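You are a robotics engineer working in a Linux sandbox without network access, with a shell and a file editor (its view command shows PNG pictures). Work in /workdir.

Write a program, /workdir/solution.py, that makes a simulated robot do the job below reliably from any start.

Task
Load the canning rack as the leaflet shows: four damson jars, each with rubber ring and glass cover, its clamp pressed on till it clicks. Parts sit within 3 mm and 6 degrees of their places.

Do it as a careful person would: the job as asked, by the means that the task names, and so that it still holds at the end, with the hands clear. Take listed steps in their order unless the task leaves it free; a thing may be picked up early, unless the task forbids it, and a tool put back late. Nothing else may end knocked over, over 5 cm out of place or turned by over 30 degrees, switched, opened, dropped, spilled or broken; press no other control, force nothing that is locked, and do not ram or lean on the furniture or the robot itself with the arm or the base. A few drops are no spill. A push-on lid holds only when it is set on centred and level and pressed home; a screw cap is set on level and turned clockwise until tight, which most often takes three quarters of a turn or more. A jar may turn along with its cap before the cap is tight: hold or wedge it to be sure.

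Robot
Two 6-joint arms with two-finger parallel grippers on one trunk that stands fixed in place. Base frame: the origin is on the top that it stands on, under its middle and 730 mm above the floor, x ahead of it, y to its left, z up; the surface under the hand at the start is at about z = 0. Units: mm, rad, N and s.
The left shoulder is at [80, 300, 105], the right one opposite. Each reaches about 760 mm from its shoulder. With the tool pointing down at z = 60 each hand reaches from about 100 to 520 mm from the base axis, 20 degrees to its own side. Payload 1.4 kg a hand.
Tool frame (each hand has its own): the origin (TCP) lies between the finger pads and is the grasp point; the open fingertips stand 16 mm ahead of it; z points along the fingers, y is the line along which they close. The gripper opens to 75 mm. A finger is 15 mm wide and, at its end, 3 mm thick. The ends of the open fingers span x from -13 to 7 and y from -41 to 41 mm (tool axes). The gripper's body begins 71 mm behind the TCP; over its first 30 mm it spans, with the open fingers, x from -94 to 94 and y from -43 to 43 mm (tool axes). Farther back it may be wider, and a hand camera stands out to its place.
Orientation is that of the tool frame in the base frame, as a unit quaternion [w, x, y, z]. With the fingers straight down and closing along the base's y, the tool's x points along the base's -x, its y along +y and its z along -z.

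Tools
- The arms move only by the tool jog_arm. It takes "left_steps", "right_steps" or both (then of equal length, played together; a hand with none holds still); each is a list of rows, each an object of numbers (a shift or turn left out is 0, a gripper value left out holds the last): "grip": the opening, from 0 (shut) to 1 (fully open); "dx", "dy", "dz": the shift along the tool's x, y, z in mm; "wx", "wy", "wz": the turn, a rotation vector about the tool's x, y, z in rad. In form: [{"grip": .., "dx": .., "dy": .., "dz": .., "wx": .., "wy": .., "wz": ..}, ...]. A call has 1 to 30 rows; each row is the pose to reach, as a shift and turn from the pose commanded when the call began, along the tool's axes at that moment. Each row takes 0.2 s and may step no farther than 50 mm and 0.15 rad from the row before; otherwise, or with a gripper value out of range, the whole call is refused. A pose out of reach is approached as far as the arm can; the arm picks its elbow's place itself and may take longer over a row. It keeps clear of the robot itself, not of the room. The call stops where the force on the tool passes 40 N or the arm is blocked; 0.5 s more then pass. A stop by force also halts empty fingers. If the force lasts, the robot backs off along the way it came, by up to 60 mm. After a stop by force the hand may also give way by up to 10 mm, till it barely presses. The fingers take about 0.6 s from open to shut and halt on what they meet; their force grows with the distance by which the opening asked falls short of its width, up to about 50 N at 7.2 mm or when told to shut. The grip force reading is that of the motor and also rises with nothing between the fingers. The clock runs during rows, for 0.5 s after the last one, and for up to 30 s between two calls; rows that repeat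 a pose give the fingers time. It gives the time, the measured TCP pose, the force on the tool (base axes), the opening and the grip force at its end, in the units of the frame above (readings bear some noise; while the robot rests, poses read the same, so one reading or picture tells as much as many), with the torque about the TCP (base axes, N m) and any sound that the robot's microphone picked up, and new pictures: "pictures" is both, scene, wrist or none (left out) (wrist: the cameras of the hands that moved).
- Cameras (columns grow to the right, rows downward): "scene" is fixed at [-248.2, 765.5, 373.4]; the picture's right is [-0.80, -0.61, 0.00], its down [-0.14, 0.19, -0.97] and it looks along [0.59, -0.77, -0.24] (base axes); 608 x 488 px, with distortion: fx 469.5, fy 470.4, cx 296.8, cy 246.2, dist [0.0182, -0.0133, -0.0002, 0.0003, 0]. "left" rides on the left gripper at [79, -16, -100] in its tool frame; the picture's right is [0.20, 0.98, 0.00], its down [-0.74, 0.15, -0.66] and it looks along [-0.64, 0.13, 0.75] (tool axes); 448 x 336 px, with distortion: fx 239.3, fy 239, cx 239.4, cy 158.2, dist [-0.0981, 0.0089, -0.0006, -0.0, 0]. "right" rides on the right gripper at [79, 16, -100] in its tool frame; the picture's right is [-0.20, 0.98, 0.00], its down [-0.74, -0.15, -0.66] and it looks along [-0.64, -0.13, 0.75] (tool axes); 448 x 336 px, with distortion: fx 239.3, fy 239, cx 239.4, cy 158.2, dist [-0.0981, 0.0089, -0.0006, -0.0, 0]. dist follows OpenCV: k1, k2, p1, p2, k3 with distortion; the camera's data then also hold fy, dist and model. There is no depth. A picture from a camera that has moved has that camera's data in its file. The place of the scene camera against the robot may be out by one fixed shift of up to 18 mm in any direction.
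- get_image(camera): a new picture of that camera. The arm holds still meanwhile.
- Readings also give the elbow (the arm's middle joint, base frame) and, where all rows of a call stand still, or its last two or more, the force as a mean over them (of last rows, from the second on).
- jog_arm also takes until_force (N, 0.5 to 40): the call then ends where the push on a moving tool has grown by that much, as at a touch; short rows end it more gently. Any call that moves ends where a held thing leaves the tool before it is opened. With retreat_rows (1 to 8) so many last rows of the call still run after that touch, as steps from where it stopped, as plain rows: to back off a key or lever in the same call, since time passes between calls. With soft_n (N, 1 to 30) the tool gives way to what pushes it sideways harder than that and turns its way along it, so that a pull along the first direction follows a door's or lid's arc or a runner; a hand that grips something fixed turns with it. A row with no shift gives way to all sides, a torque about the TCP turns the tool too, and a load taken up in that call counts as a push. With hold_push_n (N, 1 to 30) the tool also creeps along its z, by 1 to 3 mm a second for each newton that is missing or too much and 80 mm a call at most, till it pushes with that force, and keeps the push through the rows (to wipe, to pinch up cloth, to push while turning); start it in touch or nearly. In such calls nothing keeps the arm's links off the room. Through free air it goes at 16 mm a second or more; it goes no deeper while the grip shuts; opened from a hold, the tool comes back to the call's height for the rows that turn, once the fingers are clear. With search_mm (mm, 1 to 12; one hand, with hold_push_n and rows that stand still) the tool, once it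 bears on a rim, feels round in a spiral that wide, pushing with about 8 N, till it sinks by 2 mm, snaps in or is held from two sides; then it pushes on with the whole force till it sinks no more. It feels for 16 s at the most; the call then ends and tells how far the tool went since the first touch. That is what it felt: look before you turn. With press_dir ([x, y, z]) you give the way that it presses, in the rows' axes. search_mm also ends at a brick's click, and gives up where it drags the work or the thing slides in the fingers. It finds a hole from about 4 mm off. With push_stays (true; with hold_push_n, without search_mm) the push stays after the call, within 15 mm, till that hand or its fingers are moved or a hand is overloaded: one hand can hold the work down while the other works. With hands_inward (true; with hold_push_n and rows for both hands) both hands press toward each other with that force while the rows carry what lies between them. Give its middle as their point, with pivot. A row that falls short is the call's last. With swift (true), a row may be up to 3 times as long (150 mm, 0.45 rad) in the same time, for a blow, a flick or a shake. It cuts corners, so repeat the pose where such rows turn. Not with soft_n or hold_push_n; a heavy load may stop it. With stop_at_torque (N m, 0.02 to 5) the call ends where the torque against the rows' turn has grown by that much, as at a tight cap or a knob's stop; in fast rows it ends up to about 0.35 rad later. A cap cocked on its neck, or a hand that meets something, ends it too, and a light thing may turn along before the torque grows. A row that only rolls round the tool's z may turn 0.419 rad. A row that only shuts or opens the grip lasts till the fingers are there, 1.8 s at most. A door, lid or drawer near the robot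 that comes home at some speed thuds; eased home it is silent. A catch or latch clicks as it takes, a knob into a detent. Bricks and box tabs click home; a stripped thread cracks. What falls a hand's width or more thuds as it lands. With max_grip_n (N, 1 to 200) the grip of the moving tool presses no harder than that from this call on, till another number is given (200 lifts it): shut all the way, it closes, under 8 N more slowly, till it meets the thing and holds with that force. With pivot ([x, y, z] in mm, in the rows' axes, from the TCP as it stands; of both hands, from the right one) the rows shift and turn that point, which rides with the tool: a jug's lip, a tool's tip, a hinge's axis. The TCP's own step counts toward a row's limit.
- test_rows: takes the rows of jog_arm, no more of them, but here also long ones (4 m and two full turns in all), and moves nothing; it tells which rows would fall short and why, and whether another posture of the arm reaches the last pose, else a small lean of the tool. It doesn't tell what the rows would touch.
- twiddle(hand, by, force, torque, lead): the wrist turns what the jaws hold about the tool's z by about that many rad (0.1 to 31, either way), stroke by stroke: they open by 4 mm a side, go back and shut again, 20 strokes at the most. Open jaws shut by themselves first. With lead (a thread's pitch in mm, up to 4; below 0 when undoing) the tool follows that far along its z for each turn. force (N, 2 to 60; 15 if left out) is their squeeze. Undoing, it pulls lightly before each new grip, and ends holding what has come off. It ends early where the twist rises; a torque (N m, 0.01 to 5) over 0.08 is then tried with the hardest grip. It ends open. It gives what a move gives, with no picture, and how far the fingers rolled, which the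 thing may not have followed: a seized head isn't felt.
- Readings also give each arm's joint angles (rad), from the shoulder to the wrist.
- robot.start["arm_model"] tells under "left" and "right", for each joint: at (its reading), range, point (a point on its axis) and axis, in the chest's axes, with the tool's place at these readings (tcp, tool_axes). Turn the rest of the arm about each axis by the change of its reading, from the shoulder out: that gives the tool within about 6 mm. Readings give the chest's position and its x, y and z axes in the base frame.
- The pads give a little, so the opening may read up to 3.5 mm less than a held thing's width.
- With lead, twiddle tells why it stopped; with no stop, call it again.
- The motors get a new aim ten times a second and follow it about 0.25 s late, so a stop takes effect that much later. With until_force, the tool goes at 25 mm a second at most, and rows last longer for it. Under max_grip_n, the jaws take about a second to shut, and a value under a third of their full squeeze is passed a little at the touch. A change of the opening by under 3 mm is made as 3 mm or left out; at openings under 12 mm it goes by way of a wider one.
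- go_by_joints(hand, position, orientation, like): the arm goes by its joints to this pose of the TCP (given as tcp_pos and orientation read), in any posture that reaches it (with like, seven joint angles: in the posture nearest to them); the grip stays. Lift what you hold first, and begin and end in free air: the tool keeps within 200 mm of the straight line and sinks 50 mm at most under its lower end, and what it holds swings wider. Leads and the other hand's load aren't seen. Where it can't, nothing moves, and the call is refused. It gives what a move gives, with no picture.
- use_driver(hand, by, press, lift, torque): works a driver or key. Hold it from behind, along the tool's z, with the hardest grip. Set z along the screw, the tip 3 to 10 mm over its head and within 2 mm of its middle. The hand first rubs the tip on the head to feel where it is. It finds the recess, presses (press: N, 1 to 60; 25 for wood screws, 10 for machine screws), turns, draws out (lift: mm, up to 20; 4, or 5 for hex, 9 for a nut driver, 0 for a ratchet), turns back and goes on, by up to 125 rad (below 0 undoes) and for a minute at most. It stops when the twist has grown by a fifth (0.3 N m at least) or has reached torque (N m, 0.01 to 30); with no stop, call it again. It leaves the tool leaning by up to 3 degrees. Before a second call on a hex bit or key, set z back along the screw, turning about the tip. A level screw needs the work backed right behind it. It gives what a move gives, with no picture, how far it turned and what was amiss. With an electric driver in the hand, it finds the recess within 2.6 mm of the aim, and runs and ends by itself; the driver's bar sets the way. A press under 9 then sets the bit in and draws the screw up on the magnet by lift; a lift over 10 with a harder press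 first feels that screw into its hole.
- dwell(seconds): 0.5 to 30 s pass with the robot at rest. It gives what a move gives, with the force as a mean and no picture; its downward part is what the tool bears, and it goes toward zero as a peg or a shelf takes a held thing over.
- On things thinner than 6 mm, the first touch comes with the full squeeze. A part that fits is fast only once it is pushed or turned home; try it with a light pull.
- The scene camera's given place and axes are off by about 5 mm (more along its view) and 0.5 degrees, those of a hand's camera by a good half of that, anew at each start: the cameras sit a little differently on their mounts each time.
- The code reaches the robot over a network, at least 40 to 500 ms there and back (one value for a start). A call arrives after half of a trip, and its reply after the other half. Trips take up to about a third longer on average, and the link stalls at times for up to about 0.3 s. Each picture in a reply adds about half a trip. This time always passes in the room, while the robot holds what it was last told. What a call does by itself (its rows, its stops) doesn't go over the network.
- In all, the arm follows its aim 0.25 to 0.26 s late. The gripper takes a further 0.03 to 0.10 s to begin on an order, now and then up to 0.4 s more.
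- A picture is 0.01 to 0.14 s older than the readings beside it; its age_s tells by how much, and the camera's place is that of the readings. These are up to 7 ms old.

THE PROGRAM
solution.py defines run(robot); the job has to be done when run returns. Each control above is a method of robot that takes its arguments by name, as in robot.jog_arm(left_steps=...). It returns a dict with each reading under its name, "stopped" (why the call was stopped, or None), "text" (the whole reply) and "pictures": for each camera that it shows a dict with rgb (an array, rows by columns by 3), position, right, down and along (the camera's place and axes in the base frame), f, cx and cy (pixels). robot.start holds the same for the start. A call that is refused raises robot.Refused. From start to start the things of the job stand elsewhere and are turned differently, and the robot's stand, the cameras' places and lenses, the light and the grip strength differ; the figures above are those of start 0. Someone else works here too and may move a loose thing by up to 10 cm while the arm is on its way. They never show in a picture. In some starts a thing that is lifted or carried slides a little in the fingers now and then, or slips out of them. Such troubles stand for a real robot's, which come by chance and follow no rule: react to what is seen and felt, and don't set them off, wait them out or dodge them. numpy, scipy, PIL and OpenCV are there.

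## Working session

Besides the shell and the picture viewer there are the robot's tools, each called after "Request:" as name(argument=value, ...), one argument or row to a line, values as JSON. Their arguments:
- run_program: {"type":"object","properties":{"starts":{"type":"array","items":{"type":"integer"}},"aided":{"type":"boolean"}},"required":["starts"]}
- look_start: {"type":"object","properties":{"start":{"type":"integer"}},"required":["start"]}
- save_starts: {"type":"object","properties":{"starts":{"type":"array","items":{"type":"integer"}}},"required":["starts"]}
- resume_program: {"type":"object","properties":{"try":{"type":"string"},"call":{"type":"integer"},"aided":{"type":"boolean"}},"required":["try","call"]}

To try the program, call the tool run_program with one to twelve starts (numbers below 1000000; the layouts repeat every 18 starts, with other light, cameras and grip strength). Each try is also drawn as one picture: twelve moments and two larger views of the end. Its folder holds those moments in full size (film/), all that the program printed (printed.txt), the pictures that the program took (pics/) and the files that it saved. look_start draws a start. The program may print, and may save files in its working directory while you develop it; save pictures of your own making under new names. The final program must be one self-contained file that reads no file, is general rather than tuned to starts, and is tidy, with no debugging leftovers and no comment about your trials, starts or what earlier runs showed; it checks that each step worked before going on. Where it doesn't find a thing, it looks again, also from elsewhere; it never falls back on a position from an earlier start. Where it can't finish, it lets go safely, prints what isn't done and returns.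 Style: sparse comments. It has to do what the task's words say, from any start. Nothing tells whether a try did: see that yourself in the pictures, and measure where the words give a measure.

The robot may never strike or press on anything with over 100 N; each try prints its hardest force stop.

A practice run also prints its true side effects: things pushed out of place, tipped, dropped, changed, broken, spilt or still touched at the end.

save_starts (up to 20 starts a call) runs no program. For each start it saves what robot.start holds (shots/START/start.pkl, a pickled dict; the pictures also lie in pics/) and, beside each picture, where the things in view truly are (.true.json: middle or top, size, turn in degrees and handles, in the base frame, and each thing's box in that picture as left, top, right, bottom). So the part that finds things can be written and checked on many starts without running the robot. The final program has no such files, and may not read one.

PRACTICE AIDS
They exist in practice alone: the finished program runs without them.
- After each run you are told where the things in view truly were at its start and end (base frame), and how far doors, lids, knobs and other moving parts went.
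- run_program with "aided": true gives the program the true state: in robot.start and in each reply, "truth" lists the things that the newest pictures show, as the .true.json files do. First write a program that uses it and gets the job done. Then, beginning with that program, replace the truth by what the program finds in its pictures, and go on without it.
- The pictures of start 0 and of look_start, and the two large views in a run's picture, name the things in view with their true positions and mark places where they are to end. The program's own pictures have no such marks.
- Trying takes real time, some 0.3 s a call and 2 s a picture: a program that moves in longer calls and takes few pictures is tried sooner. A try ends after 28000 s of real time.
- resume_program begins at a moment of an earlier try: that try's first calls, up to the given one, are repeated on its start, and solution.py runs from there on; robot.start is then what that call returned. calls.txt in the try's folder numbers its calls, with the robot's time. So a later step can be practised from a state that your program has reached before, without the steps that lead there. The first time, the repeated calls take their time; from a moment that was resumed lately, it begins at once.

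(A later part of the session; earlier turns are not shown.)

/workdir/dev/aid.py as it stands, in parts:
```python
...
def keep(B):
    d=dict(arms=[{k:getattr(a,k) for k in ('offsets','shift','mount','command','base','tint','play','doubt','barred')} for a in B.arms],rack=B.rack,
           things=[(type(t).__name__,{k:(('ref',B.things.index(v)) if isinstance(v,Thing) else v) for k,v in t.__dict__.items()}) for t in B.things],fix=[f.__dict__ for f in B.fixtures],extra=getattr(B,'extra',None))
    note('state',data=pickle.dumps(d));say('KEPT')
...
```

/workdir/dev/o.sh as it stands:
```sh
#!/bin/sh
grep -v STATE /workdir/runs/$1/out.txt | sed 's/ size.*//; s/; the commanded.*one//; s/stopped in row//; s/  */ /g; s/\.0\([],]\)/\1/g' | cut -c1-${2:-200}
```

Request:
run_program(
  starts=[39,41,42,44,45,46,47,48,50,51,52,53],
  aided=true,
)

```text
start 39: the program ran to its end; ended at 1278 s after 545 calls; force stops 0; side effects: none; picture: runs/032_start39/film.png
truly, at the start (base frame, mm): damson jar middle [150.0, 50.0, 28.0], turned -86.0 degrees; rubber sealing ring middle [292.0, -90.0, 27.0], turned -90.0 degrees; glass jar cover middle [292.0, 495.0, 29.0], turned -90.0 degrees; damson jar middle [143.0, 382.0, 28.0], turned 94.0 degrees; rubber sealing ring middle [292.0, -185.0, 27.0], turned -90.0 degrees; glass jar cover middle [392.0, 495.0, 29.0], turned -90.0 degrees; damson jar middle [392.0, 295.0, 47.0], turned -81.0 degrees; rubber sealing ring middle [392.0, -90.0, 27.0], turned -90.0 degrees; glass jar cover middle [492.0, 395.0, 29.0], turned -90.0 degrees; damson jar middle [413.0, 410.0, 47.0], turned 86.0 degrees; rubber sealing ring middle [392.0, -185.0, 27.0], turned -90.0 degrees; glass jar cover middle [492.0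, 295.0, 29.0], turned -90.0 degrees; spring clamp middle [205.0, -376.0, 17.0], turned 10.0 degrees; spring clamp middle [517.0, -250.0, 19.0], turned 117.0 degrees; spring clamp middle [570.0, -82.0, 17.0], turned 112.0 degrees; spring clamp middle [535.0, 42.0, 19.0], turned 146.0 degrees
truly, at the end (base frame, mm): damson jar middle [150.0, 50.0, 28.0], turned -86.0 degrees; rubber sealing ring middle [292.0, -90.0, 27.0], turned -90.0 degrees; glass jar cover middle [292.0, 495.0, 29.0], turned -90.0 degrees; damson jar middle [143.0, 382.0, 28.0], turned 94.0 degrees; rubber sealing ring middle [292.0, -185.0, 27.0], turned -90.0 degrees; glass jar cover middle [392.0, 495.0, 29.0], turned -90.0 degrees; damson jar middle [428.0, 151.0, 53.0], turned -98.0 degrees; glass jar cover middle [492.0, 395.0, 29.0], turned -90.0 degrees; damson jar middle [413.0, 410.0, 47.0], turned 86.0 degrees; rubber sealing ring middle [392.0, -185.0, 27.0], turned -90.0 degrees; glass jar cover middle [492.0, 295.0, 29.0], turned -90.0 degrees; spring clamp middle [205.0, -376.0, 17.0], turned 10.0 degrees; spring clamp middle [517.0, -250.0, 19.0], turned 117.0 degrees; spring clamp middle [570.0, -82.0, 17.0], turned 112.0 degrees; spring clamp middle [257.0, 265.0, 19.0], turned 152.0 degrees; canning rack middle [377.0, 100.0, 34.0], turned -90.0 degrees
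Traceback (most recent call last):
  File "solution.py", line 2230, in run
    try: _run(Rec(robot))
         ~~~~^^^^^^^^^^^^
  File "solution.py", line 2122, in run
    loader.work()
    ~~~~~~~~~~~^^
  File "solution.py", line 2097, in work
    self.fill(STEPS)
    ~~~~~~~~~^^^^^^^
  File "solution.py", line 2108, in fill
    keep(self)
    ~~~~^^^^^^
  File "solution.py", line 2182, in keep
    note('state',data=pickle.dumps(d));say('KEPT')
                      ~~~~~~~~~~~~^^^
_pickle.PicklingError: Can't pickle <class '<run_path>.Holds'>: import of module '<run_path>' failed

start 41: the program ran to its end; ended at 573 s after 266 calls; force stops 0; side effects: none; picture: runs/032_start41/film.png
truly, at the start (base frame, mm): damson jar middle [215.0, 193.0, 47.0], turned 147.0 degrees; rubber sealing ring middle [292.0, -190.0, 27.0], turned -90.0 degrees; glass jar cover middle [292.0, 395.0, 29.0], turned -90.0 degrees; damson jar middle [143.0, 69.0, 28.0], turned 93.0 degrees; rubber sealing ring middle [292.0, -285.0, 27.0], turned -90.0 degrees; glass jar cover middle [392.0, 395.0, 29.0], turned -90.0 degrees; damson jar middle [402.0, 248.0, 47.0], turned -128.0 degrees; rubber sealing ring middle [392.0, -190.0, 27.0], turned -90.0 degrees; glass jar cover middle [492.0, 295.0, 29.0], turned -90.0 degrees; damson jar middle [363.0, 490.0, 40.0], turned -8.0 degrees; rubber sealing ring middle [392.0, -285.0, 27.0], turned -90.0 degrees; glass jar cover middle [492.0, 195.0, 29.0], turned -90.0 degrees; spring clamp middle [403.0, -397.0, 19.0], turned -70.0 degrees; spring clamp middle [544.0, -253.0, 19.0], turned 123.0 degrees; spring clamp middle [474.0, -334.0, 19.0], turned -165.0 degrees; canning leaflet middle [649.0, 340.0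, 133.0], turned -90.0 degrees
truly, at the end (base frame, mm): damson jar middle [215.0, 193.0, 47.0], turned 147.0 degrees; rubber sealing ring middle [292.0, -190.0, 27.0], turned -90.0 degrees; glass jar cover middle [292.0, 395.0, 29.0], turned -90.0 degrees; damson jar middle [143.0, 69.0, 28.0], turned 93.0 degrees; glass jar cover middle [392.0, 395.0, 29.0], turned -90.0 degrees; damson jar middle [430.0, 52.0, 53.0], turned -154.0 degrees; rubber sealing ring middle [392.0, -190.0, 27.0], turned -90.0 degrees; glass jar cover middle [492.0, 295.0, 29.0], turned -90.0 degrees; damson jar middle [363.0, 490.0, 40.0], turned -8.0 degrees; rubber sealing ring middle [392.0, -285.0, 27.0], turned -90.0 degrees; glass jar cover middle [492.0, 195.0, 29.0], turned -90.0 degrees; spring clamp middle [177.0, -371.0, 7.0], turned 7.0 degrees; spring clamp middle [403.0, -397.0, 19.0], turned -70.0 degrees; spring clamp middle [545.0, -253.0, 19.0], turned 123.0 degrees; spring clamp middle [474.0, -334.0, 19.0], turned -165.0 degrees; canning rack middle [377.0, 0.0, 34.0], turned -90.0 degrees
Traceback (most recent call last):
  File "solution.py", line 2230, in run
    try: _run(Rec(robot))
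         ~~~~^^^^^^^^^^^^
  File "solution.py", line 2122, in run
    loader.work()
    ~~~~~~~~~~~^^
  File "solution.py", line 2097, in work
    self.fill(STEPS)
    ~~~~~~~~~^^^^^^^
  File "solution.py", line 2108, in fill
    keep(self)
    ~~~~^^^^^^
  File "solution.py", line 2182, in keep
    note('state',data=pickle.dumps(d));say('KEPT')
                      ~~~~~~~~~~~~^^^
_pickle.PicklingError: Can't pickle <class '<run_path>.Holds'>: import of module '<run_path>' failed

start 42: the program ran to its end; ended at 478 s after 225 calls; force stops 0; side effects: none; picture: runs/032_start42/film.png
truly, at the start (base frame, mm): damson jar middle [140.0, -45.0, 28.0], turned 170.0 degrees; rubber sealing ring middle [292.0, -290.0, 27.0], turned -90.0 degrees; glass jar cover middle [292.0, 295.0, 29.0], turned -90.0 degrees; damson jar middle [180.0, 195.0, 39.0], turned 97.0 degrees; rubber sealing ring middle [292.0, -385.0, 27.0], turned -90.0 degrees; glass jar cover middle [392.0, 295.0, 29.0], turned -90.0 degrees; damson jar middle [392.0, 95.0, 47.0], turned -81.0 degrees; rubber sealing ring middle [392.0, -290.0, 27.0], turned -90.0 degrees; glass jar cover middle [492.0, 195.0, 29.0], turned -90.0 degrees; damson jar middle [407.0, 186.0, 47.0], turned -49.0 degrees; rubber sealing ring middle [392.0, -385.0, 27.0], turned -90.0 degrees; glass jar cover middle [492.0, 95.0, 29.0], turned -90.0 degrees; spring clamp middle [166.0, -359.0, 7.0], turned 66.0 degrees; spring clamp middle [493.0, -289.0, 19.0], turned -127.0 degrees; spring clamp middle [520.0, -466.0, 19.0], turned -108.0 degrees; spring clamp middle [529.0, -391.0, 19.0], turned -61.0 degrees
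truly, at the end (base frame, mm): damson jar middle [140.0, -45.0, 28.0], turned 170.0 degrees; rubber sealing ring middle [292.0, -290.0, 27.0], turned -90.0 degrees; glass jar cover middle [292.0, 295.0, 29.0], turned -90.0 degrees; damson jar middle [180.0, 195.0, 39.0], turned 97.0 degrees; rubber sealing ring middle [292.0, -385.0, 27.0], turned -90.0 degrees; glass jar cover middle [392.0, 295.0, 29.0], turned -90.0 degrees; damson jar middle [392.0, 95.0, 47.0], turned -81.0 degrees; rubber sealing ring middle [392.0, -290.0, 27.0], turned -90.0 degrees; glass jar cover middle [492.0, 195.0, 29.0], turned -90.0 degrees; damson jar middle [428.0, -48.0, 53.0], turned -79.0 degrees; rubber sealing ring middle [392.0, -385.0, 27.0], turned -90.0 degrees; glass jar cover middle [492.0, 95.0, 29.0], turned -90.0 degrees; spring clamp middle [166.0, -359.0, 7.0], turned 66.0 degrees; spring clamp middle [493.0, -289.0, 19.0], turned -127.0 degrees; spring clamp middle [520.0, -466.0, 19.0], turned -108.0 degrees; spring clamp middle [529.0, -391.0, 19.0], turned -61.0 degrees
Traceback (most recent call last):
  File "solution.py", line 2230, in run
    try: _run(Rec(robot))
         ~~~~^^^^^^^^^^^^
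  File "solution.py", line 2122, in run
    loader.work()
    ~~~~~~~~~~~^^
  File "solution.py", line 2097, in work
    self.fill(STEPS)
    ~~~~~~~~~^^^^^^^
  File "solution.py", line 2108, in fill
    keep(self)
    ~~~~^^^^^^
  File "solution.py", line 2182, in keep
    note('state',data=pickle.dumps(d));say('KEPT')
                      ~~~~~~~~~~~~^^^
_pickle.PicklingError: Can't pickle <class '<run_path>.Holds'>: import of module '<run_path>' failed

start 44: the program ran to its end; ended at 497 s after 229 calls; force stops 0; side effects: none; picture: runs/032_start44/film.png
truly, at the start (base frame, mm): damson jar middle [122.0, -85.0, 35.0], turned 1.0 degrees; rubber sealing ring middle [242.0, -240.0, 27.0], turned -90.0 degrees; glass jar cover middle [242.0, 345.0, 29.0], turned -90.0 degrees; damson jar middle [103.0, 95.0, 28.0], turned -92.0 degrees; rubber sealing ring middle [242.0, -335.0, 27.0], turned -90.0 degrees; glass jar cover middle [342.0, 345.0, 29.0], turned -90.0 degrees; damson jar middle [319.0, 145.0, 47.0], turned -114.0 degrees; rubber sealing ring middle [342.0, -240.0, 27.0], turned -90.0 degrees; glass jar cover middle [442.0, 245.0, 29.0], turned -90.0 degrees; damson jar middle [342.0, 245.0, 47.0], turned -69.0 degrees; rubber sealing ring middle [342.0, -335.0, 27.0], turned -90.0 degrees; glass jar cover middle [442.0, 145.0, 29.0], turned -90.0 degrees; spring clamp middle [405.0, -213.0, 19.0], turned 110.0 degrees; spring clamp middle [462.0, -295.0, 19.0], turned -167.0 degrees; spring clamp middle [438.0, -513.0, 18.0], turned 36.0 degrees; canning leaflet middle [599.0, 290.0, 133.0], turned -90.0 degrees
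truly, at the end (base frame, mm): damson jar middle [122.0, -85.0, 35.0], turned 1.0 degrees; rubber sealing ring middle [242.0, -240.0, 27.0], turned -90.0 degrees; glass jar cover middle [242.0, 345.0, 29.0], turned -90.0 degrees; rubber sealing ring middle [242.0, -335.0, 27.0], turned -90.0 degrees; glass jar cover middle [342.0, 345.0, 29.0], turned -90.0 degrees; damson jar middle [380.0, 2.0, 53.0], turned -129.0 degrees; rubber sealing ring middle [342.0, -240.0, 27.0], turned -90.0 degrees; glass jar cover middle [442.0, 245.0, 29.0], turned -90.0 degrees; damson jar middle [342.0, 245.0, 47.0], turned -69.0 degrees; rubber sealing ring middle [342.0, -335.0, 27.0], turned -90.0 degrees; glass jar cover middle [442.0, 145.0, 29.0], turned -90.0 degrees; spring clamp middle [405.0, -213.0, 19.0], turned 110.0 degrees; spring clamp middle [462.0, -295.0, 19.0], turned -167.0 degrees; spring clamp middle [439.0, -513.0, 18.0], turned 36.0 degrees; canning rack middle [327.0, -50.0, 34.0], turned -90.0 degrees; jar board middle [327.0, -50.0, 16.0], turned -90.0 degrees
Traceback (most recent call last):
  File "solution.py", line 2230, in run
    try: _run(Rec(robot))
         ~~~~^^^^^^^^^^^^
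  File "solution.py", line 2122, in run
    loader.work()
    ~~~~~~~~~~~^^
  File "solution.py", line 2097, in work
    self.fill(STEPS)
    ~~~~~~~~~^^^^^^^
  File "solution.py", line 2108, in fill
    keep(self)
    ~~~~^^^^^^
  File "solution.py", line 2182, in keep
    note('state',data=pickle.dumps(d));say('KEPT')
                      ~~~~~~~~~~~~^^^
_pickle.PicklingError: Can't pickle <class '<run_path>.Holds'>: import of module '<run_path>' failed

start 45: the program ran to its end; ended at 537 s after 237 calls; force stops 0; side effects: none; picture: runs/032_start45/film.png
truly, at the start (base frame, mm): damson jar middle [151.0, 275.0, 28.0], turned -91.0 degrees; rubber sealing ring middle [292.0, -390.0, 27.0], turned -90.0 degrees; glass jar cover middle [292.0, 195.0, 29.0], turned -90.0 degrees; damson jar middle [145.0, 128.0, 28.0], turned -88.0 degrees; rubber sealing ring middle [292.0, -485.0, 27.0], turned -90.0 degrees; glass jar cover middle [392.0, 195.0, 29.0], turned -90.0 degrees; damson jar middle [375.0, -13.0, 47.0], turned -165.0 degrees; rubber sealing ring middle [392.0, -390.0, 27.0], turned -90.0 degrees; glass jar cover middle [492.0, 95.0, 29.0], turned -90.0 degrees; damson jar middle [392.0, 95.0, 47.0], turned -69.0 degrees; rubber sealing ring middle [392.0, -485.0, 27.0], turned -90.0 degrees; glass jar cover middle [492.0, -5.0, 29.0], turned -90.0 degrees; spring clamp middle [176.0, -604.0, 7.0], turned -88.0 degrees; spring clamp middle [332.0, -595.0, 29.0], turned -90.0 degrees; spring clamp middle [460.0, -569.0, 19.0], turned 100.0 degrees; spring clamp middle [535.0, -566.0, 19.0], turned 166.0 degrees
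truly, at the end (base frame, mm): rubber sealing ring middle [292.0, -390.0, 27.0], turned -90.0 degrees; glass jar cover middle [292.0, 195.0, 29.0], turned -90.0 degrees; damson jar middle [145.0, 128.0, 28.0], turned -88.0 degrees; rubber sealing ring middle [292.0, -485.0, 27.0], turned -90.0 degrees; glass jar cover middle [392.0, 195.0, 29.0], turned -90.0 degrees; damson jar middle [428.0, -148.0, 53.0], turned 166.0 degrees; rubber sealing ring middle [392.0, -390.0, 27.0], turned -90.0 degrees; glass jar cover middle [492.0, 95.0, 29.0], turned -90.0 degrees; damson jar middle [392.0, 95.0, 47.0], turned -69.0 degrees; rubber sealing ring middle [392.0, -485.0, 27.0], turned -90.0 degrees; glass jar cover middle [492.0, -5.0, 29.0], turned -90.0 degrees; spring clamp middle [176.0, -604.0, 7.0], turned -88.0 degrees; spring clamp middle [332.0, -595.0, 29.0], turned -90.0 degrees; spring clamp middle [460.0, -569.0, 19.0], turned 100.0 degrees; spring clamp middle [535.0, -566.0, 19.0], turned 166.0 degrees; canning rack middle [377.0, -200.0, 34.0], turned -90.0 degrees
Traceback (most recent call last):
  File "solution.py", line 2230, in run
    try: _run(Rec(robot))
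         ~~~~^^^^^^^^^^^^
  File "solution.py", line 2122, in run
    loader.work()
    ~~~~~~~~~~~^^
  File "solution.py", line 2097, in work
    self.fill(STEPS)
    ~~~~~~~~~^^^^^^^
  File "solution.py", line 2108, in fill
    keep(self)
    ~~~~^^^^^^
  File "solution.py", line 2182, in keep
    note('state',data=pickle.dumps(d));say('KEPT')
                      ~~~~~~~~~~~~^^^
_pickle.PicklingError: Can't pickle <class '<run_path>.Holds'>: import of module '<run_path>' failed

start 46: the program ran to its end; ended at 379 s after 148 calls; force stops 0; side effects: none; picture: runs/032_start46/film.png
truly, at the start (base frame, mm): damson jar middle [180.0, 73.0, 40.0], turned -118.0 degrees; rubber sealing ring middle [292.0, -390.0, 27.0], turned -90.0 degrees; glass jar cover middle [292.0, 195.0, 29.0], turned -90.0 degrees; damson jar middle [292.0, 95.0, 47.0], turned -93.0 degrees; rubber sealing ring middle [292.0, -485.0, 27.0], turned -90.0 degrees; glass jar cover middle [392.0, 195.0, 29.0], turned -90.0 degrees; damson jar middle [443.0, 337.0, 28.0], turned 1.0 degrees; rubber sealing ring middle [392.0, -390.0, 27.0], turned -90.0 degrees; glass jar cover middle [492.0, 95.0, 29.0], turned -90.0 degrees; damson jar middle [401.0, 18.0, 47.0], turned -13.0 degrees; rubber sealing ring middle [392.0, -485.0, 27.0], turned -90.0 degrees; glass jar cover middle [492.0, -5.0, 29.0], turned -90.0 degrees; spring clamp middle [232.0, -444.0, 19.0], turned -87.0 degrees; spring clamp middle [497.0, -655.0, 19.0], turned -117.0 degrees; spring clamp middle [472.0, -514.0, 19.0], turned 119.0 degrees; spring clamp middle [480.0, -382.0, 19.0], turned 135.0 degrees
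truly, at the end (base frame, mm): damson jar middle [136.0, 148.0, 35.0], turned -99.0 degrees; rubber sealing ring middle [292.0, -390.0, 27.0], turned -90.0 degrees; damson jar middle [430.0, -147.0, 53.0], turned -138.0 degrees; rubber sealing ring middle [292.0, -485.0, 27.0], turned -90.0 degrees; glass jar cover middle [392.0, 195.0, 29.0], turned -90.0 degrees; damson jar middle [443.0, 337.0, 28.0], turned 1.0 degrees; rubber sealing ring middle [392.0, -390.0, 27.0], turned -90.0 degrees; glass jar cover middle [492.0, 95.0, 29.0], turned -90.0 degrees; damson jar middle [401.0, 18.0, 47.0], turned -13.0 degrees; rubber sealing ring middle [392.0, -485.0, 27.0], turned -90.0 degrees; glass jar cover middle [492.0, -5.0, 29.0], turned -90.0 degrees; spring clamp middle [232.0, -444.0, 19.0], turned -87.0 degrees; spring clamp middle [497.0, -655.0, 19.0], turned -117.0 degrees; spring clamp middle [472.0, -514.0, 19.0], turned 119.0 degrees; spring clamp middle [480.0, -382.0, 19.0], turned 135.0 degrees; canning rack middle [377.0, -200.0, 34.0], turned -90.0 degrees
Traceback (most recent call last):
  File "solution.py", line 2230, in run
    try: _run(Rec(robot))
         ~~~~^^^^^^^^^^^^
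  File "solution.py", line 2122, in run
    loader.work()
    ~~~~~~~~~~~^^
  File "solution.py", line 2097, in work
    self.fill(STEPS)
    ~~~~~~~~~^^^^^^^
  File "solution.py", line 2108, in fill
    keep(self)
    ~~~~^^^^^^
  File "solution.py", line 2182, in keep
    note('state',data=pickle.dumps(d));say('KEPT')
                      ~~~~~~~~~~~~^^^
_pickle.PicklingError: Can't pickle <class '<run_path>.Holds'>: import of module '<run_path>' failed

start 47: the program ran to its end; ended at 314 s after 154 calls; force stops 0; side effects: none; picture: runs/032_start47/film.png
truly, at the start (base frame, mm): damson jar middle [177.0, 58.0, 35.0], turned 30.0 degrees; rubber sealing ring middle [292.0, -390.0, 27.0], turned -90.0 degrees; glass jar cover middle [292.0, 195.0, 29.0], turned -90.0 degrees; damson jar middle [184.0, 154.0, 40.0], turned 105.0 degrees; rubber sealing ring middle [292.0, -485.0, 27.0], turned -90.0 degrees; glass jar cover middle [392.0, 195.0, 29.0], turned -90.0 degrees; damson jar middle [392.0, -5.0, 47.0], turned -81.0 degrees; rubber sealing ring middle [392.0, -390.0, 27.0], turned -90.0 degrees; glass jar cover middle [492.0, 95.0, 29.0], turned -90.0 degrees; damson jar middle [392.0, 95.0, 47.0], turned -69.0 degrees; rubber sealing ring middle [392.0, -485.0, 27.0], turned -90.0 degrees; glass jar cover middle [492.0, -5.0, 29.0], turned -90.0 degrees; spring clamp middle [192.0, -350.0, 15.0], turned -152.0 degrees; spring clamp middle [496.0, -445.0, 19.0], turned -111.0 degrees; spring clamp middle [432.0, -586.0, 19.0], turned -38.0 degrees; spring clamp middle [542.0, -635.0, 19.0], turned -14.0 degrees
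truly, at the end (base frame, mm): damson jar middle [177.0, 58.0, 35.0], turned 30.0 degrees; rubber sealing ring middle [292.0, -390.0, 27.0], turned -90.0 degrees; glass jar cover middle [292.0, 195.0, 29.0], turned -90.0 degrees; damson jar middle [184.0, 154.0, 40.0], turned 105.0 degrees; rubber sealing ring middle [292.0, -485.0, 27.0], turned -90.0 degrees; damson jar middle [429.0, -147.0, 53.0], turned -111.0 degrees; rubber sealing ring middle [392.0, -390.0, 27.0], turned -90.0 degrees; rubber sealing ring middle [392.0, -485.0, 27.0], turned -90.0 degrees; spring clamp middle [192.0, -350.0, 15.0], turned -152.0 degrees; spring clamp middle [496.0, -445.0, 19.0], turned -111.0 degrees; spring clamp middle [432.0, -586.0, 19.0], turned -38.0 degrees; spring clamp middle [542.0, -635.0, 19.0], turned -14.0 degrees; canning rack middle [377.0, -200.0, 34.0], turned -90.0 degrees; jar board middle [377.0, -200.0, 16.0], turned -90.0 degrees; canning leaflet middle [649.0, 140.0, 133.0], turned -90.0 degrees
Traceback (most recent call last):
  File "solution.py", line 2230, in run
    try: _run(Rec(robot))
         ~~~~^^^^^^^^^^^^
  File "solution.py", line 2122, in run
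    loader.work()
    ~~~~~~~~~~~^^
  File "solution.py", line 2097, in work
    self.fill(STEPS)
    ~~~~~~~~~^^^^^^^
  File "solution.py", line 2108, in fill
    keep(self)
    ~~~~^^^^^^
  File "solution.py", line 2182, in keep
    note('state',data=pickle.dumps(d));say('KEPT')
                      ~~~~~~~~~~~~^^^
_pickle.PicklingError: Can't pickle <class '<run_path>.Holds'>: import of module '<run_path>' failed

start 48: the program ran to its end; ended at 527 s after 222 calls; force stops 0; side effects: none; picture: runs/032_start48/film.png
truly, at the start (base frame, mm): damson jar middle [143.0, 449.0, 28.0], turned -92.0 degrees; rubber sealing ring middle [292.0, -140.0, 27.0], turned -90.0 degrees; glass jar cover middle [292.0, 445.0, 29.0], turned -90.0 degrees; damson jar middle [144.0, 70.0, 28.0], turned -90.0 degrees; rubber sealing ring middle [292.0, -235.0, 27.0], turned -90.0 degrees; glass jar cover middle [392.0, 445.0, 29.0], turned -90.0 degrees; damson jar middle [473.0, 489.0, 47.0], turned -160.0 degrees; rubber sealing ring middle [392.0, -140.0, 27.0], turned -90.0 degrees; glass jar cover middle [492.0, 345.0, 29.0], turned -90.0 degrees; damson jar middle [408.0, 339.0, 47.0], turned -33.0 degrees; rubber sealing ring middle [392.0, -235.0, 27.0], turned -90.0 degrees; glass jar cover middle [492.0, 245.0, 29.0], turned -90.0 degrees; spring clamp middle [208.0, -253.0, 18.0], turned -167.0 degrees; spring clamp middle [544.0, -357.0, 19.0], turned -24.0 degrees; spring clamp middle [461.0, -326.0, 19.0], turned -101.0 degrees; spring clamp middle [476.0, -145.0, 19.0], turned -24.0 degrees
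truly, at the end (base frame, mm): damson jar middle [143.0, 449.0, 28.0], turned -92.0 degrees; rubber sealing ring middle [292.0, -140.0, 27.0], turned -90.0 degrees; glass jar cover middle [292.0, 445.0, 29.0], turned -90.0 degrees; damson jar middle [144.0, 70.0, 28.0], turned -90.0 degrees; rubber sealing ring middle [292.0, -235.0, 27.0], turned -90.0 degrees; glass jar cover middle [392.0, 445.0, 29.0], turned -90.0 degrees; damson jar middle [473.0, 489.0, 47.0], turned -160.0 degrees; rubber sealing ring middle [392.0, -140.0, 27.0], turned -90.0 degrees; glass jar cover middle [492.0, 345.0, 29.0], turned -90.0 degrees; damson jar middle [429.0, 103.0, 53.0], turned -78.0 degrees; rubber sealing ring middle [392.0, -235.0, 27.0], turned -90.0 degrees; glass jar cover middle [492.0, 245.0, 29.0], turned -90.0 degrees; spring clamp middle [208.0, -253.0, 18.0], turned -167.0 degrees; spring clamp middle [544.0, -357.0, 19.0], turned -24.0 degrees; spring clamp middle [461.0, -326.0, 19.0], turned -101.0 degrees; spring clamp middle [476.0, -145.0, 19.0], turned -24.0 degrees
Traceback (most recent call last):
  File "solution.py", line 2230, in run
    try: _run(Rec(robot))
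         ~~~~^^^^^^^^^^^^
  File "solution.py", line 2122, in run
    loader.work()
    ~~~~~~~~~~~^^
  File "solution.py", line 2097, in work
    self.fill(STEPS)
    ~~~~~~~~~^^^^^^^
  File "solution.py", line 2108, in fill
    keep(self)
    ~~~~^^^^^^
  File "solution.py", line 2182, in keep
    note('state',data=pickle.dumps(d));say('KEPT')
                      ~~~~~~~~~~~~^^^
_pickle.PicklingError: Can't pickle <class '<run_path>.Holds'>: import of module '<run_path>' failed

start 50: the program ran to its end; ended at 440 s after 227 calls; force stops 0; side effects: none; picture: runs/032_start50/film.png
truly, at the start (base frame, mm): damson jar middle [148.0, 444.0, 28.0], turned 82.0 degrees; rubber sealing ring middle [292.0, -140.0, 27.0], turned -90.0 degrees; glass jar cover middle [292.0, 445.0, 29.0], turned -90.0 degrees; damson jar middle [147.0, 241.0, 28.0], turned 84.0 degrees; rubber sealing ring middle [292.0, -235.0, 27.0], turned -90.0 degrees; glass jar cover middle [392.0, 445.0, 29.0], turned -90.0 degrees; damson jar middle [473.0, 500.0, 47.0], turned 2.0 degrees; rubber sealing ring middle [392.0, -140.0, 27.0], turned -90.0 degrees; glass jar cover middle [492.0, 345.0, 29.0], turned -90.0 degrees; damson jar middle [404.0, 361.0, 47.0], turned 22.0 degrees; rubber sealing ring middle [392.0, -235.0, 27.0], turned -90.0 degrees; glass jar cover middle [492.0, 245.0, 29.0], turned -90.0 degrees; spring clamp middle [192.0, -239.0, 14.0], turned 110.0 degrees; spring clamp middle [374.0, -420.0, 15.0], turned 2.0 degrees; spring clamp middle [501.0, -337.0, 19.0], turned -156.0 degrees; spring clamp middle [461.0, -199.0, 19.0], turned 120.0 degrees
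truly, at the end (base frame, mm): damson jar middle [148.0, 444.0, 28.0], turned 82.0 degrees; rubber sealing ring middle [292.0, -140.0, 27.0], turned -90.0 degrees; glass jar cover middle [292.0, 445.0, 29.0], turned -90.0 degrees; damson jar middle [147.0, 241.0, 28.0], turned 84.0 degrees; glass jar cover middle [392.0, 445.0, 29.0], turned -90.0 degrees; damson jar middle [473.0, 500.0, 47.0], turned 2.0 degrees; rubber sealing ring middle [392.0, -140.0, 27.0], turned -90.0 degrees; glass jar cover middle [492.0, 345.0, 29.0], turned -90.0 degrees; damson jar middle [429.0, 103.0, 53.0], turned -23.0 degrees; rubber sealing ring middle [392.0, -235.0, 27.0], turned -90.0 degrees; glass jar cover middle [492.0, 245.0, 29.0], turned -90.0 degrees; spring clamp middle [192.0, -239.0, 14.0], turned 110.0 degrees; spring clamp middle [374.0, -420.0, 15.0], turned 2.0 degrees; spring clamp middle [501.0, -337.0, 19.0], turned -156.0 degrees; spring clamp middle [461.0, -199.0, 19.0], turned 120.0 degrees; canning rack middle [377.0, 50.0, 34.0], turned -90.0 degrees
Traceback (most recent call last):
  File "solution.py", line 2230, in run
    try: _run(Rec(robot))
         ~~~~^^^^^^^^^^^^
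  File "solution.py", line 2122, in run
    loader.work()
    ~~~~~~~~~~~^^
  File "solution.py", line 2097, in work
    self.fill(STEPS)
    ~~~~~~~~~^^^^^^^
  File "solution.py", line 2108, in fill
    keep(self)
    ~~~~^^^^^^
  File "solution.py", line 2182, in keep
    note('state',data=pickle.dumps(d));say('KEPT')
                      ~~~~~~~~~~~~^^^
_pickle.PicklingError: Can't pickle <class '<run_path>.Holds'>: import of module '<run_path>' failed

start 51: the program ran to its end; ended at 479 s after 218 calls; force stops 0; side effects: none; picture: runs/032_start51/film.png
truly, at the start (base frame, mm): damson jar middle [215.0, 196.0, 47.0], turned 101.0 degrees; rubber sealing ring middle [292.0, -190.0, 27.0], turned -90.0 degrees; glass jar cover middle [292.0, 395.0, 29.0], turned -90.0 degrees; damson jar middle [185.0, 101.0, 40.0], turned 97.0 degrees; rubber sealing ring middle [292.0, -285.0, 27.0], turned -90.0 degrees; glass jar cover middle [392.0, 395.0, 29.0], turned -90.0 degrees; damson jar middle [377.0, 206.0, 47.0], turned -4.0 degrees; rubber sealing ring middle [392.0, -190.0, 27.0], turned -90.0 degrees; glass jar cover middle [492.0, 295.0, 29.0], turned -90.0 degrees; damson jar middle [392.0, 295.0, 47.0], turned -69.0 degrees; rubber sealing ring middle [392.0, -285.0, 27.0], turned -90.0 degrees; glass jar cover middle [492.0, 195.0, 29.0], turned -90.0 degrees; spring clamp middle [223.0, -140.0, 19.0], turned -87.0 degrees; spring clamp middle [549.0, -389.0, 17.0], turned 16.0 degrees; spring clamp middle [463.0, -253.0, 19.0], turned -107.0 degrees; spring clamp middle [355.0, -401.0, 19.0], turned 155.0 degrees
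truly, at the end (base frame, mm): damson jar middle [215.0, 196.0, 47.0], turned 101.0 degrees; rubber sealing ring middle [292.0, -190.0, 27.0], turned -90.0 degrees; glass jar cover middle [292.0, 395.0, 29.0], turned -90.0 degrees; damson jar middle [185.0, 101.0, 40.0], turned 97.0 degrees; glass jar cover middle [392.0, 395.0, 29.0], turned -90.0 degrees; damson jar middle [377.0, 206.0, 47.0], turned -4.0 degrees; rubber sealing ring middle [392.0, -190.0, 27.0], turned -90.0 degrees; glass jar cover middle [492.0, 295.0, 29.0], turned -90.0 degrees; damson jar middle [430.0, 53.0, 53.0], turned -98.0 degrees; rubber sealing ring middle [392.0, -285.0, 27.0], turned -90.0 degrees; glass jar cover middle [492.0, 195.0, 29.0], turned -90.0 degrees; spring clamp middle [223.0, -140.0, 19.0], turned -87.0 degrees; spring clamp middle [549.0, -389.0, 17.0], turned 16.0 degrees; spring clamp middle [463.0, -253.0, 19.0], turned -107.0 degrees; spring clamp middle [355.0, -401.0, 19.0], turned 155.0 degrees; canning rack middle [377.0, 0.0, 34.0], turned -90.0 degrees
Traceback (most recent call last):
  File "solution.py", line 2230, in run
    try: _run(Rec(robot))
         ~~~~^^^^^^^^^^^^
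  File "solution.py", line 2122, in run
    loader.work()
    ~~~~~~~~~~~^^
  File "solution.py", line 2097, in work
    self.fill(STEPS)
    ~~~~~~~~~^^^^^^^
  File "solution.py", line 2108, in fill
    keep(self)
    ~~~~^^^^^^
  File "solution.py", line 2182, in keep
    note('state',data=pickle.dumps(d));say('KEPT')
                      ~~~~~~~~~~~~^^^
_pickle.PicklingError: Can't pickle <class '<run_path>.Holds'>: import of module '<run_path>' failed

start 52: the program ran to its end; ended at 293 s after 138 calls; force stops 0; side effects: none; picture: runs/032_start52/film.png
truly, at the start (base frame, mm): damson jar middle [168.0, 74.0, 35.0], turned -99.0 degrees; rubber sealing ring middle [292.0, -390.0, 27.0], turned -90.0 degrees; glass jar cover middle [292.0, 195.0, 29.0], turned -90.0 degrees; damson jar middle [287.0, -11.0, 47.0], turned 120.0 degrees; rubber sealing ring middle [292.0, -485.0, 27.0], turned -90.0 degrees; glass jar cover middle [392.0, 195.0, 29.0], turned -90.0 degrees; damson jar middle [405.0, 3.0, 47.0], turned -43.0 degrees; rubber sealing ring middle [392.0, -390.0, 27.0], turned -90.0 degrees; glass jar cover middle [492.0, 95.0, 29.0], turned -90.0 degrees; damson jar middle [487.0, 185.0, 47.0], turned -157.0 degrees; rubber sealing ring middle [392.0, -485.0, 27.0], turned -90.0 degrees; glass jar cover middle [492.0, -5.0, 29.0], turned -90.0 degrees; spring clamp middle [173.0, -398.0, 7.0], turned -162.0 degrees; spring clamp middle [512.0, -429.0, 19.0], turned 114.0 degrees; spring clamp middle [336.0, -591.0, 19.0], turned 28.0 degrees; spring clamp middle [509.0, -365.0, 19.0], turned 168.0 degrees
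truly, at the end (base frame, mm): damson jar middle [168.0, 74.0, 35.0], turned -99.0 degrees; rubber sealing ring middle [292.0, -390.0, 27.0], turned -90.0 degrees; damson jar middle [429.0, -147.0, 53.0], turned 90.0 degrees; rubber sealing ring middle [292.0, -485.0, 27.0], turned -90.0 degrees; glass jar cover middle [392.0, 195.0, 29.0], turned -90.0 degrees; damson jar middle [405.0, 3.0, 47.0], turned -43.0 degrees; rubber sealing ring middle [392.0, -390.0, 27.0], turned -90.0 degrees; glass jar cover middle [492.0, 95.0, 29.0], turned -90.0 degrees; damson jar middle [487.0, 185.0, 47.0], turned -157.0 degrees; rubber sealing ring middle [392.0, -485.0, 27.0], turned -90.0 degrees; glass jar cover middle [492.0, -5.0, 29.0], turned -90.0 degrees; spring clamp middle [173.0, -398.0, 7.0], turned -162.0 degrees; spring clamp middle [512.0, -429.0, 19.0], turned 114.0 degrees; spring clamp middle [336.0, -591.0, 19.0], turned 28.0 degrees; spring clamp middle [509.0, -365.0, 19.0], turned 168.0 degrees; canning rack middle [377.0, -200.0, 34.0], turned -90.0 degrees
Traceback (most recent call last):
  File "solution.py", line 2230, in run
    try: _run(Rec(robot))
         ~~~~^^^^^^^^^^^^
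  File "solution.py", line 2122, in run
    loader.work()
    ~~~~~~~~~~~^^
  File "solution.py", line 2097, in work
    self.fill(STEPS)
    ~~~~~~~~~^^^^^^^
  File "solution.py", line 2108, in fill
    keep(self)
    ~~~~^^^^^^
  File "solution.py", line 2182, in keep
    note('state',data=pickle.dumps(d));say('KEPT')
                      ~~~~~~~~~~~~^^^
_pickle.PicklingError: Can't pickle <class '<run_path>.Holds'>: import of module '<run_path>' failed

start 53: the program ran to its end; ended at 326 s after 164 calls; force stops 0; side effects: none; picture: runs/032_start53/film.png
truly, at the start (base frame, mm): damson jar middle [218.0, 70.0, 47.0], turned -168.0 degrees; rubber sealing ring middle [292.0, -290.0, 27.0], turned -90.0 degrees; glass jar cover middle [292.0, 295.0, 29.0], turned -90.0 degrees; damson jar middle [180.0, 204.0, 39.0], turned -166.0 degrees; rubber sealing ring middle [292.0, -385.0, 27.0], turned -90.0 degrees; glass jar cover middle [392.0, 295.0, 29.0], turned -90.0 degrees; damson jar middle [406.0, 70.0, 47.0], turned 102.0 degrees; rubber sealing ring middle [392.0, -290.0, 27.0], turned -90.0 degrees; glass jar cover middle [492.0, 195.0, 29.0], turned -90.0 degrees; damson jar middle [386.0, 211.0, 47.0], turned -56.0 degrees; rubber sealing ring middle [392.0, -385.0, 27.0], turned -90.0 degrees; glass jar cover middle [492.0, 95.0, 29.0], turned -90.0 degrees; spring clamp middle [199.0, -344.0, 16.0], turned 156.0 degrees; spring clamp middle [433.0, -460.0, 19.0], turned -166.0 degrees; spring clamp middle [495.0, -362.0, 19.0], turned 136.0 degrees; spring clamp middle [516.0, -524.0, 19.0], turned -114.0 degrees
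truly, at the end (base frame, mm): damson jar middle [218.0, 70.0, 47.0], turned -168.0 degrees; rubber sealing ring middle [292.0, -290.0, 27.0], turned -90.0 degrees; glass jar cover middle [292.0, 295.0, 29.0], turned -90.0 degrees; damson jar middle [180.0, 203.0, 39.0], turned -166.0 degrees; glass jar cover middle [392.0, 295.0, 29.0], turned -90.0 degrees; damson jar middle [406.0, 70.0, 47.0], turned 102.0 degrees; glass jar cover middle [492.0, 195.0, 29.0], turned -90.0 degrees; damson jar middle [430.0, -49.0, 53.0], turned -86.0 degrees; rubber sealing ring middle [392.0, -385.0, 27.0], turned -90.0 degrees; glass jar cover middle [492.0, 95.0, 29.0], turned -90.0 degrees; spring clamp middle [199.0, -344.0, 16.0], turned 156.0 degrees; spring clamp middle [433.0, -460.0, 19.0], turned -166.0 degrees; spring clamp middle [495.0, -362.0, 19.0], turned 136.0 degrees; spring clamp middle [516.0, -524.0, 19.0], turned -114.0 degrees; canning rack middle [377.0, -100.0, 34.0], turned -90.0 degrees; jar board middle [377.0, -100.0, 16.0], turned -90.0 degrees
Traceback (most recent call last):
  File "solution.py", line 2230, in run
    try: _run(Rec(robot))
         ~~~~^^^^^^^^^^^^
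  File "solution.py", line 2122, in run
    loader.work()
    ~~~~~~~~~~~^^
  File "solution.py", line 2097, in work
    self.fill(STEPS)
    ~~~~~~~~~^^^^^^^
  File "solution.py", line 2108, in fill
    keep(self)
    ~~~~^^^^^^
  File "solution.py", line 2182, in keep
    note('state',data=pickle.dumps(d));say('KEPT')
                      ~~~~~~~~~~~~^^^
_pickle.PicklingError: Can't pickle <class '<run_path>.Holds'>: import of module '<run_path>' failed
```

```bash
cd /workdir && sed -i "s/for k,v in t.__dict__.items()})/for k,v in t.__dict__.items() if k!='holds'})/" dev/aid.py && grep -c "k!='holds'" dev/aid.py; for s in 39 41 42 44 45 48 50 51; do echo "== $s"; dev/o.sh 032_start$s 110 | awk '/KEPT/{exit} {print}' | grep -E 'clamp' | sed 's/\.[0-9]* / /3g; s/clamp //; s/TRUE/T/' | tr '\n' ';' | cut -c1-900; echo; done
```

```text
1
== 39
[105] found 0.4 [521.91 46 17.33] 93.35;[105] found 0.32 [520.32 48 20.08] 90.84;[105] found 0.31 [ 184.39 -367 14.67] 178.82;[268] found 0.28 [ 118.15 -493 16.73] 179.99;[274] inspect 3 0.24 0.21 [ 130 -514 16.29] 0 T [205, -376, 17] t180 y10.0;[280] inspect 6 0.25 0.25 [ 97 -492 16.56] 180 T [205, -376, 17] t180 y10.0;[280] found 0.27 [ 151.85 -491 20.66] 166.21;[287] inspect 3 0.14 0.13 [ 129 -488 25.44] 156 T [205, -376, 17] t180 y10.0;[293] inspect 6 0.19 0.17 [ 138 -491 24.36] 153 T [205, -376, 17] t180 y10.0;[293] found 0.19 [526.03 713 16.44] 177.38;[301] inspect 3 0.16 0.15 [527 706 19.27] 169 T [535, 42, 19] t90 y146.0;[307] inspect 6 0.11 0.09 [509 713 16.29] 180 T [535, 42, 19] t90 y146.0;[387] found 0.42 [556.51 -81 16.13] 179.99;[394] inspect 3 0.23 0.22 [548 -81 16.55] 0 T [570, -82, 17] t180 y112.0;[401] inspect 6 0.31 0.1 [555 -82 19.84] 177 T [570, -82, 17] t180 y112.0;

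== 41
[98] found 0.47 [ 177.58 -372 7.64] 89.99;[98] found 0.42 [ 473.72 -333 18.63] 90.01;[98] found 0.32 [ 402.96 -397 17.91] 90.0;[98] found 0.28 [ 180.85 -395 6.98] 90.0;[98] found 0.18 [ 382.99 -119 28.67] 0.0;[175] found 0.55 [ 545.22 -252 17.99] 109.02;[182] inspect 3 0.66 0.0 [ 545 -252 17.96] 109 T [545, -253, 19] t110 y123.0;[182] found 0.44 [404.1 301 28.51] 180.0;[182] found 0.32 [ 536.46 -276 21.04] 101.6;[182] found 0.21 [ 330.52 -608 16.54] 179.99;[182] found 0.19 [ 414.73 -608 16.28] 179.99;

== 42
[102] found 0.49 [ 167.08 -360 6.87] 90.0;[102] found 0.48 [ 493.21 -290 18 ] 90.0;[102] found 0.36 [ 168.66 -356 6.98] 90.0;[102] found 0.33 [ 530.19 -392 18 ] 89.69;[102] found 0.25 [ 526.49 -708 6.76] 88.22;[102] found 0.2 [ 525. -454 19.67] 91.36;[175] found 0.45 [ 521.18 -467 18.94] 94.43;[182] inspect 3 0.55 0.41 [ 519 -468 20.15] 90 T [520, -466, 19] t90 y-108.0;[182] found 0.27 [ 271.01 -709 16.53] 179.99;[182] found 0.18 [ 176.17 -707 16.64] 180.0;

== 44
[101] found 0.59 [ 134.62 -485 13.63] 101.49;[101] found 0.36 [ 406.68 -213 19.06] 90.0;[101] found 0.18 [ 421.87 -212 28.43] 180.0;[180] found 0.36 [ 462.95 -296 18.33] 90.0;[186] inspect 3 0.47 0.27 [ 463 -297 18.83] 90 T [462, -295, 19] t90 y-167.0;[186] found 0.36 [ 440.52 -515 17.75] 108.08;[192] inspect 3 0.43 0.23 [ 439 -514 18.69] 108 T [438, -513, 18] t109 y36.0;[192] found 0.29 [ 512.64 -650 17 ] 0.97;[192] found 0.19 [ 369.67 -642 7.18] 90.0;

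== 45
[105] found 0.42 [ 174.59 -604 6.48] 90.01;[105] found 0.34 [ 537.22 -567 18.13] 88.33;[105] found 0.31 [ 332.22 -597 27.87] 0.0;[105] found 0.2 [ 460.82 -570 18.67] 90.0;[105] found 0.19 [ 163.19 -618 16.65] 180.0;[179] found 0.47 [ 460.28 -570 18.85] 90.0;[187] inspect 3 0.41 0.06 [ 459 -569 18.92] 90 T [460, -569, 19] t90 y100.0;[187] found 0.21 [310.41 408 16.61] 180.0;[187] found 0.18 [417.72 409 16.58] 179.99;[187] found 0.18 [344.61 413 6.78] 90.0;

== 48
[102] found 0.46 [ 207.21 -252 18.37] 93.79;[102] found 0.42 [ 474.49 -144 18.93] 90.0;[102] found 0.4 [ 542.31 -358 19.56] 91.92;[102] found 0.38 [ 460.38 -326 18.64] 90.0;

== 50
[100] found 0.51 [ 502.92 -336 19 ] 90.0;[100] found 0.51 [ 193.58 -240 15.53] 76.09;[100] found 0.41 [ 462. -198 18.91] 90.0;[175] found 0.46 [ 375.43 -421 15.26] 111.46;[181] inspect 3 0.55 0.29 [ 375 -421 15.57] 119 T [374, -420, 15] t122 y2.0;[181] found 0.29 [ 173.26 -558 16.31] 179.99;[181] found 0.23 [ 365.89 -431 17.53] 177.09;

== 51
[103] found 0.41 [ 550.65 -389 14.74] 95.44;[103] found 0.37 [ 464.61 -253 19.24] 90.0;[103] found 0.34 [ 354.8 -401 18.82] 90.0;[175] found 0.4 [ 223.47 -139 18.79] 89.74;[182] inspect 3 0.52 0.25 [ 225 -140 19.87] 88 T [223, -140, 19] t90 y-87.0;[182] found 0.3 [ 557.81 -604 29 ] 27.92;[182] found 0.27 [ 413.62 -607 16 ] 180.0;[182] found 0.26 [ 335.91 -607 16.27] 180.0;[182] found 0.24 [ 448.38 -606 16.53] 180.0;[182] found 0.23 [362.38 604 16.63] 180.0;
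```

```bash
cd /workdir && for s in 39 41 42 44 45 46 47 48 50 51 52 53; do dev/o.sh 032_start$s 130 | grep tune | tail -1; done; dev/o.sh 032_start39 130 | grep -v 'found clamp\|inspect clamp' | head -40 | sed 's/\(\.[0-9]\)[0-9]/\1/g'
```

```text
[34] tune right 0.98 14 0.94 [365.01 107.41 18. ] [-0.96 0.2 -0.05 -3.11 -0.73 3.4 ]
[33] tune right 0.99 14 0.76 [378.82 0.44 18. ] [-0.36 0.31 -0.03 0.64 0.68 2.94]
[35] tune right 0.98 14 0.88 [ 377.94 -100.03 18. ] [ 0.6 0.1 -0.21 -3.59 -1.47 4.49]
[33] tune right 0.98 14 0.91 [329.06 -50.92 18. ] [-0.38 0.98 -0.09 -0.34 1.18 2.78]
[35] tune right 0.97 14 0.87 [ 377.86 -200.46 18. ] [ 0.14 0.47 -0.2 1.03 -0.45 0.93]
[35] tune right 0.97 14 0.95 [ 377.34 -201.47 18. ] [-0.07 0.57 -0.15 0.88 -0.18 3.92]
[36] tune right 0.98 14 0.54 [ 377.95 -200.1 18. ] [ 0.01 0.34 -0.18 -0.52 -0.49 -2.39]
[36] tune right 0.99 14 0.93 [376.77 49.95 18. ] [ 0.7 0.48 -0.12 -0.49 -2.43 -0.36]
[35] tune right 0.98 14 0.79 [377.98 50.5 18. ] [ 0.09 0.61 -0.14 -1.61 -0.63 -1.27]
[34] tune right 0.99 14 0.67 [378.25 -0.65 18. ] [-0.1 0.16 -0.3 3.2 0.49 2.57]
[35] tune right 0.97 14 0.8 [ 377.63 -198.84 18. ] [ 0.02 0.38 -0.18 -0.6 0.03 -0.25]
[35] tune right 0.98 14 0.69 [377.24 -99.82 18. ] [ 0.25 0.08 -0.06 -1.92 -0.86 0.32]
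[18] tune left 0.9 7 0.8 [363.1 105.8 18. ] [ 0.0 0.3 0.0 2.6 -3.1 0.2]
[34] tune right 0.9 14 0.9 [365.0 107.4 18. ] [-0.9 0.2 -0.0 -3.1 -0.7 3.4 ]
[105] found jar 0.9 [135.5 60.1 28.9] 88.0
[105] found jar 0.8 [383.0 303.3 46.9 ] 0.0
[105] found jar 0.6 [404.8 417.8 47.2] 0.0
[105] found jar 0.5 [132.3 395.5 29.0] 88.0
[105] found jar 0.4 [132.1 63.3 29.5] 88.0
[105] found ring 0.7 [377.4 -83.2 27.1 ] 0.0
[105] found ring 0.4 [ 375.1 -181.2 22.6] 6.7
[105] found ring 0.3 [276.7 -80.9 26.9] 0.0
[105] found ring 0.3 [ 280.2 -180.6 27.1] 19.7
[105] found cover 0.4 [482.8 300.3 28.2] 0.0
[105] found cover 0.4 [283.5 505.2 28.2] 0.0
[105] found cover 0.4 [484.0 400.8 28.3] 0.0
[105] found cover 0.4 [384.0 503.6 28.1] 0.0
[183] found ring 0.4 [ 275.1 -177.5 27.1] 0.0
[193] inspect ring 3 0.7 0.6 [ 275.3 -176.4 27.9] 0.0 TRUE [292, -185, 27] t0 y-90.0
[445] KEPT
[461] --- clamp [521.0 47.0 20.2 ] right hold 16 lean 35.4 stop (array([250.9, 280.2, 19. ]), np.float64(90.0))
[464] locate clamp 0.8 moved [ 8.0 -7.8 -1. ] to [533.1 44.9 19.1]
[464] --- clamp [529.2 39.1 19.2] right hold 16 lean 35.3 stop (array([250.9, 280.2, 19. ]), np.float64(90.0))
[467] locate clamp 0.7 moved [3.2 0.3 0.0] to [536.3 45.3 19.2]
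[479] shut 63.7 off [ 0.2 -0.1 1.2] [ 0.3 -0.1 0.4] TRUE [536, 41, 19] t90 y147.0
[484] in hand 0.8 [-0.4 -0.0 -0.3] [-0.0 0.3 0.0] gap 63.7 at [245.9 273.9 41.3] TRUE [256, 266, 40] t90 y152.0
[487] entry True [-0.1 -0.0 0.2] want [250.9 280.2 19. ] TRUE [257, 266, 22] t90 y152.0
[489] down [-0.0 0.1 1.0] [-1.7 -4.4 0.3] TRUE [257, 265, 19] t90 y152.0
[499] inspect jar 3 0.6 0.1 [381.8 302.8 47.1] 0.0 TRUE [392, 295, 47] t0 y-81.0
[499] --- jar [381.8 302.8 47.1] left hold 1 lean 9.9 stop None
[501] locate jar 0.6 moved [ 0.9 -0.2 0. ] to [382.7 302.6 12.1]
[514] shut 56.9 off [-0.8 -0.1 -0.4] [-0.0 -0.1 -0.2] TRUE [392, 295, 47] t0 y-81.0
[518] in hand 0.4 [-1.5 -0.1 -0.6] [ 0.1 1.2 -0. ] gap 56.9 at [417.0 161.7 92.9] TRUE [426, 155, 93] t1 y-98.0
[532] entry False [ 0.3 -0.6 -0.8] want [418.9 158.9 18.2] TRUE [430, 151, 74] t1 y-97.0
[535] down [-0.9 -0.8 0.5] [ 2.6 -2.2 1. ] TRUE [429, 151, 54] t1 y-98.0
[545] check jar [-1.1 -0.6 -0.1] 0.1 0.6 TRUE [428, 151, 53] t0 y-98.0
Traceback (most recent call last):
 File "solution.py", line 2230, in run
 try: _run(Rec(robot))
 ~~~~^^^^^^^^^^^^
 File "solution.py", line 2122, in run
 loader.work()
```

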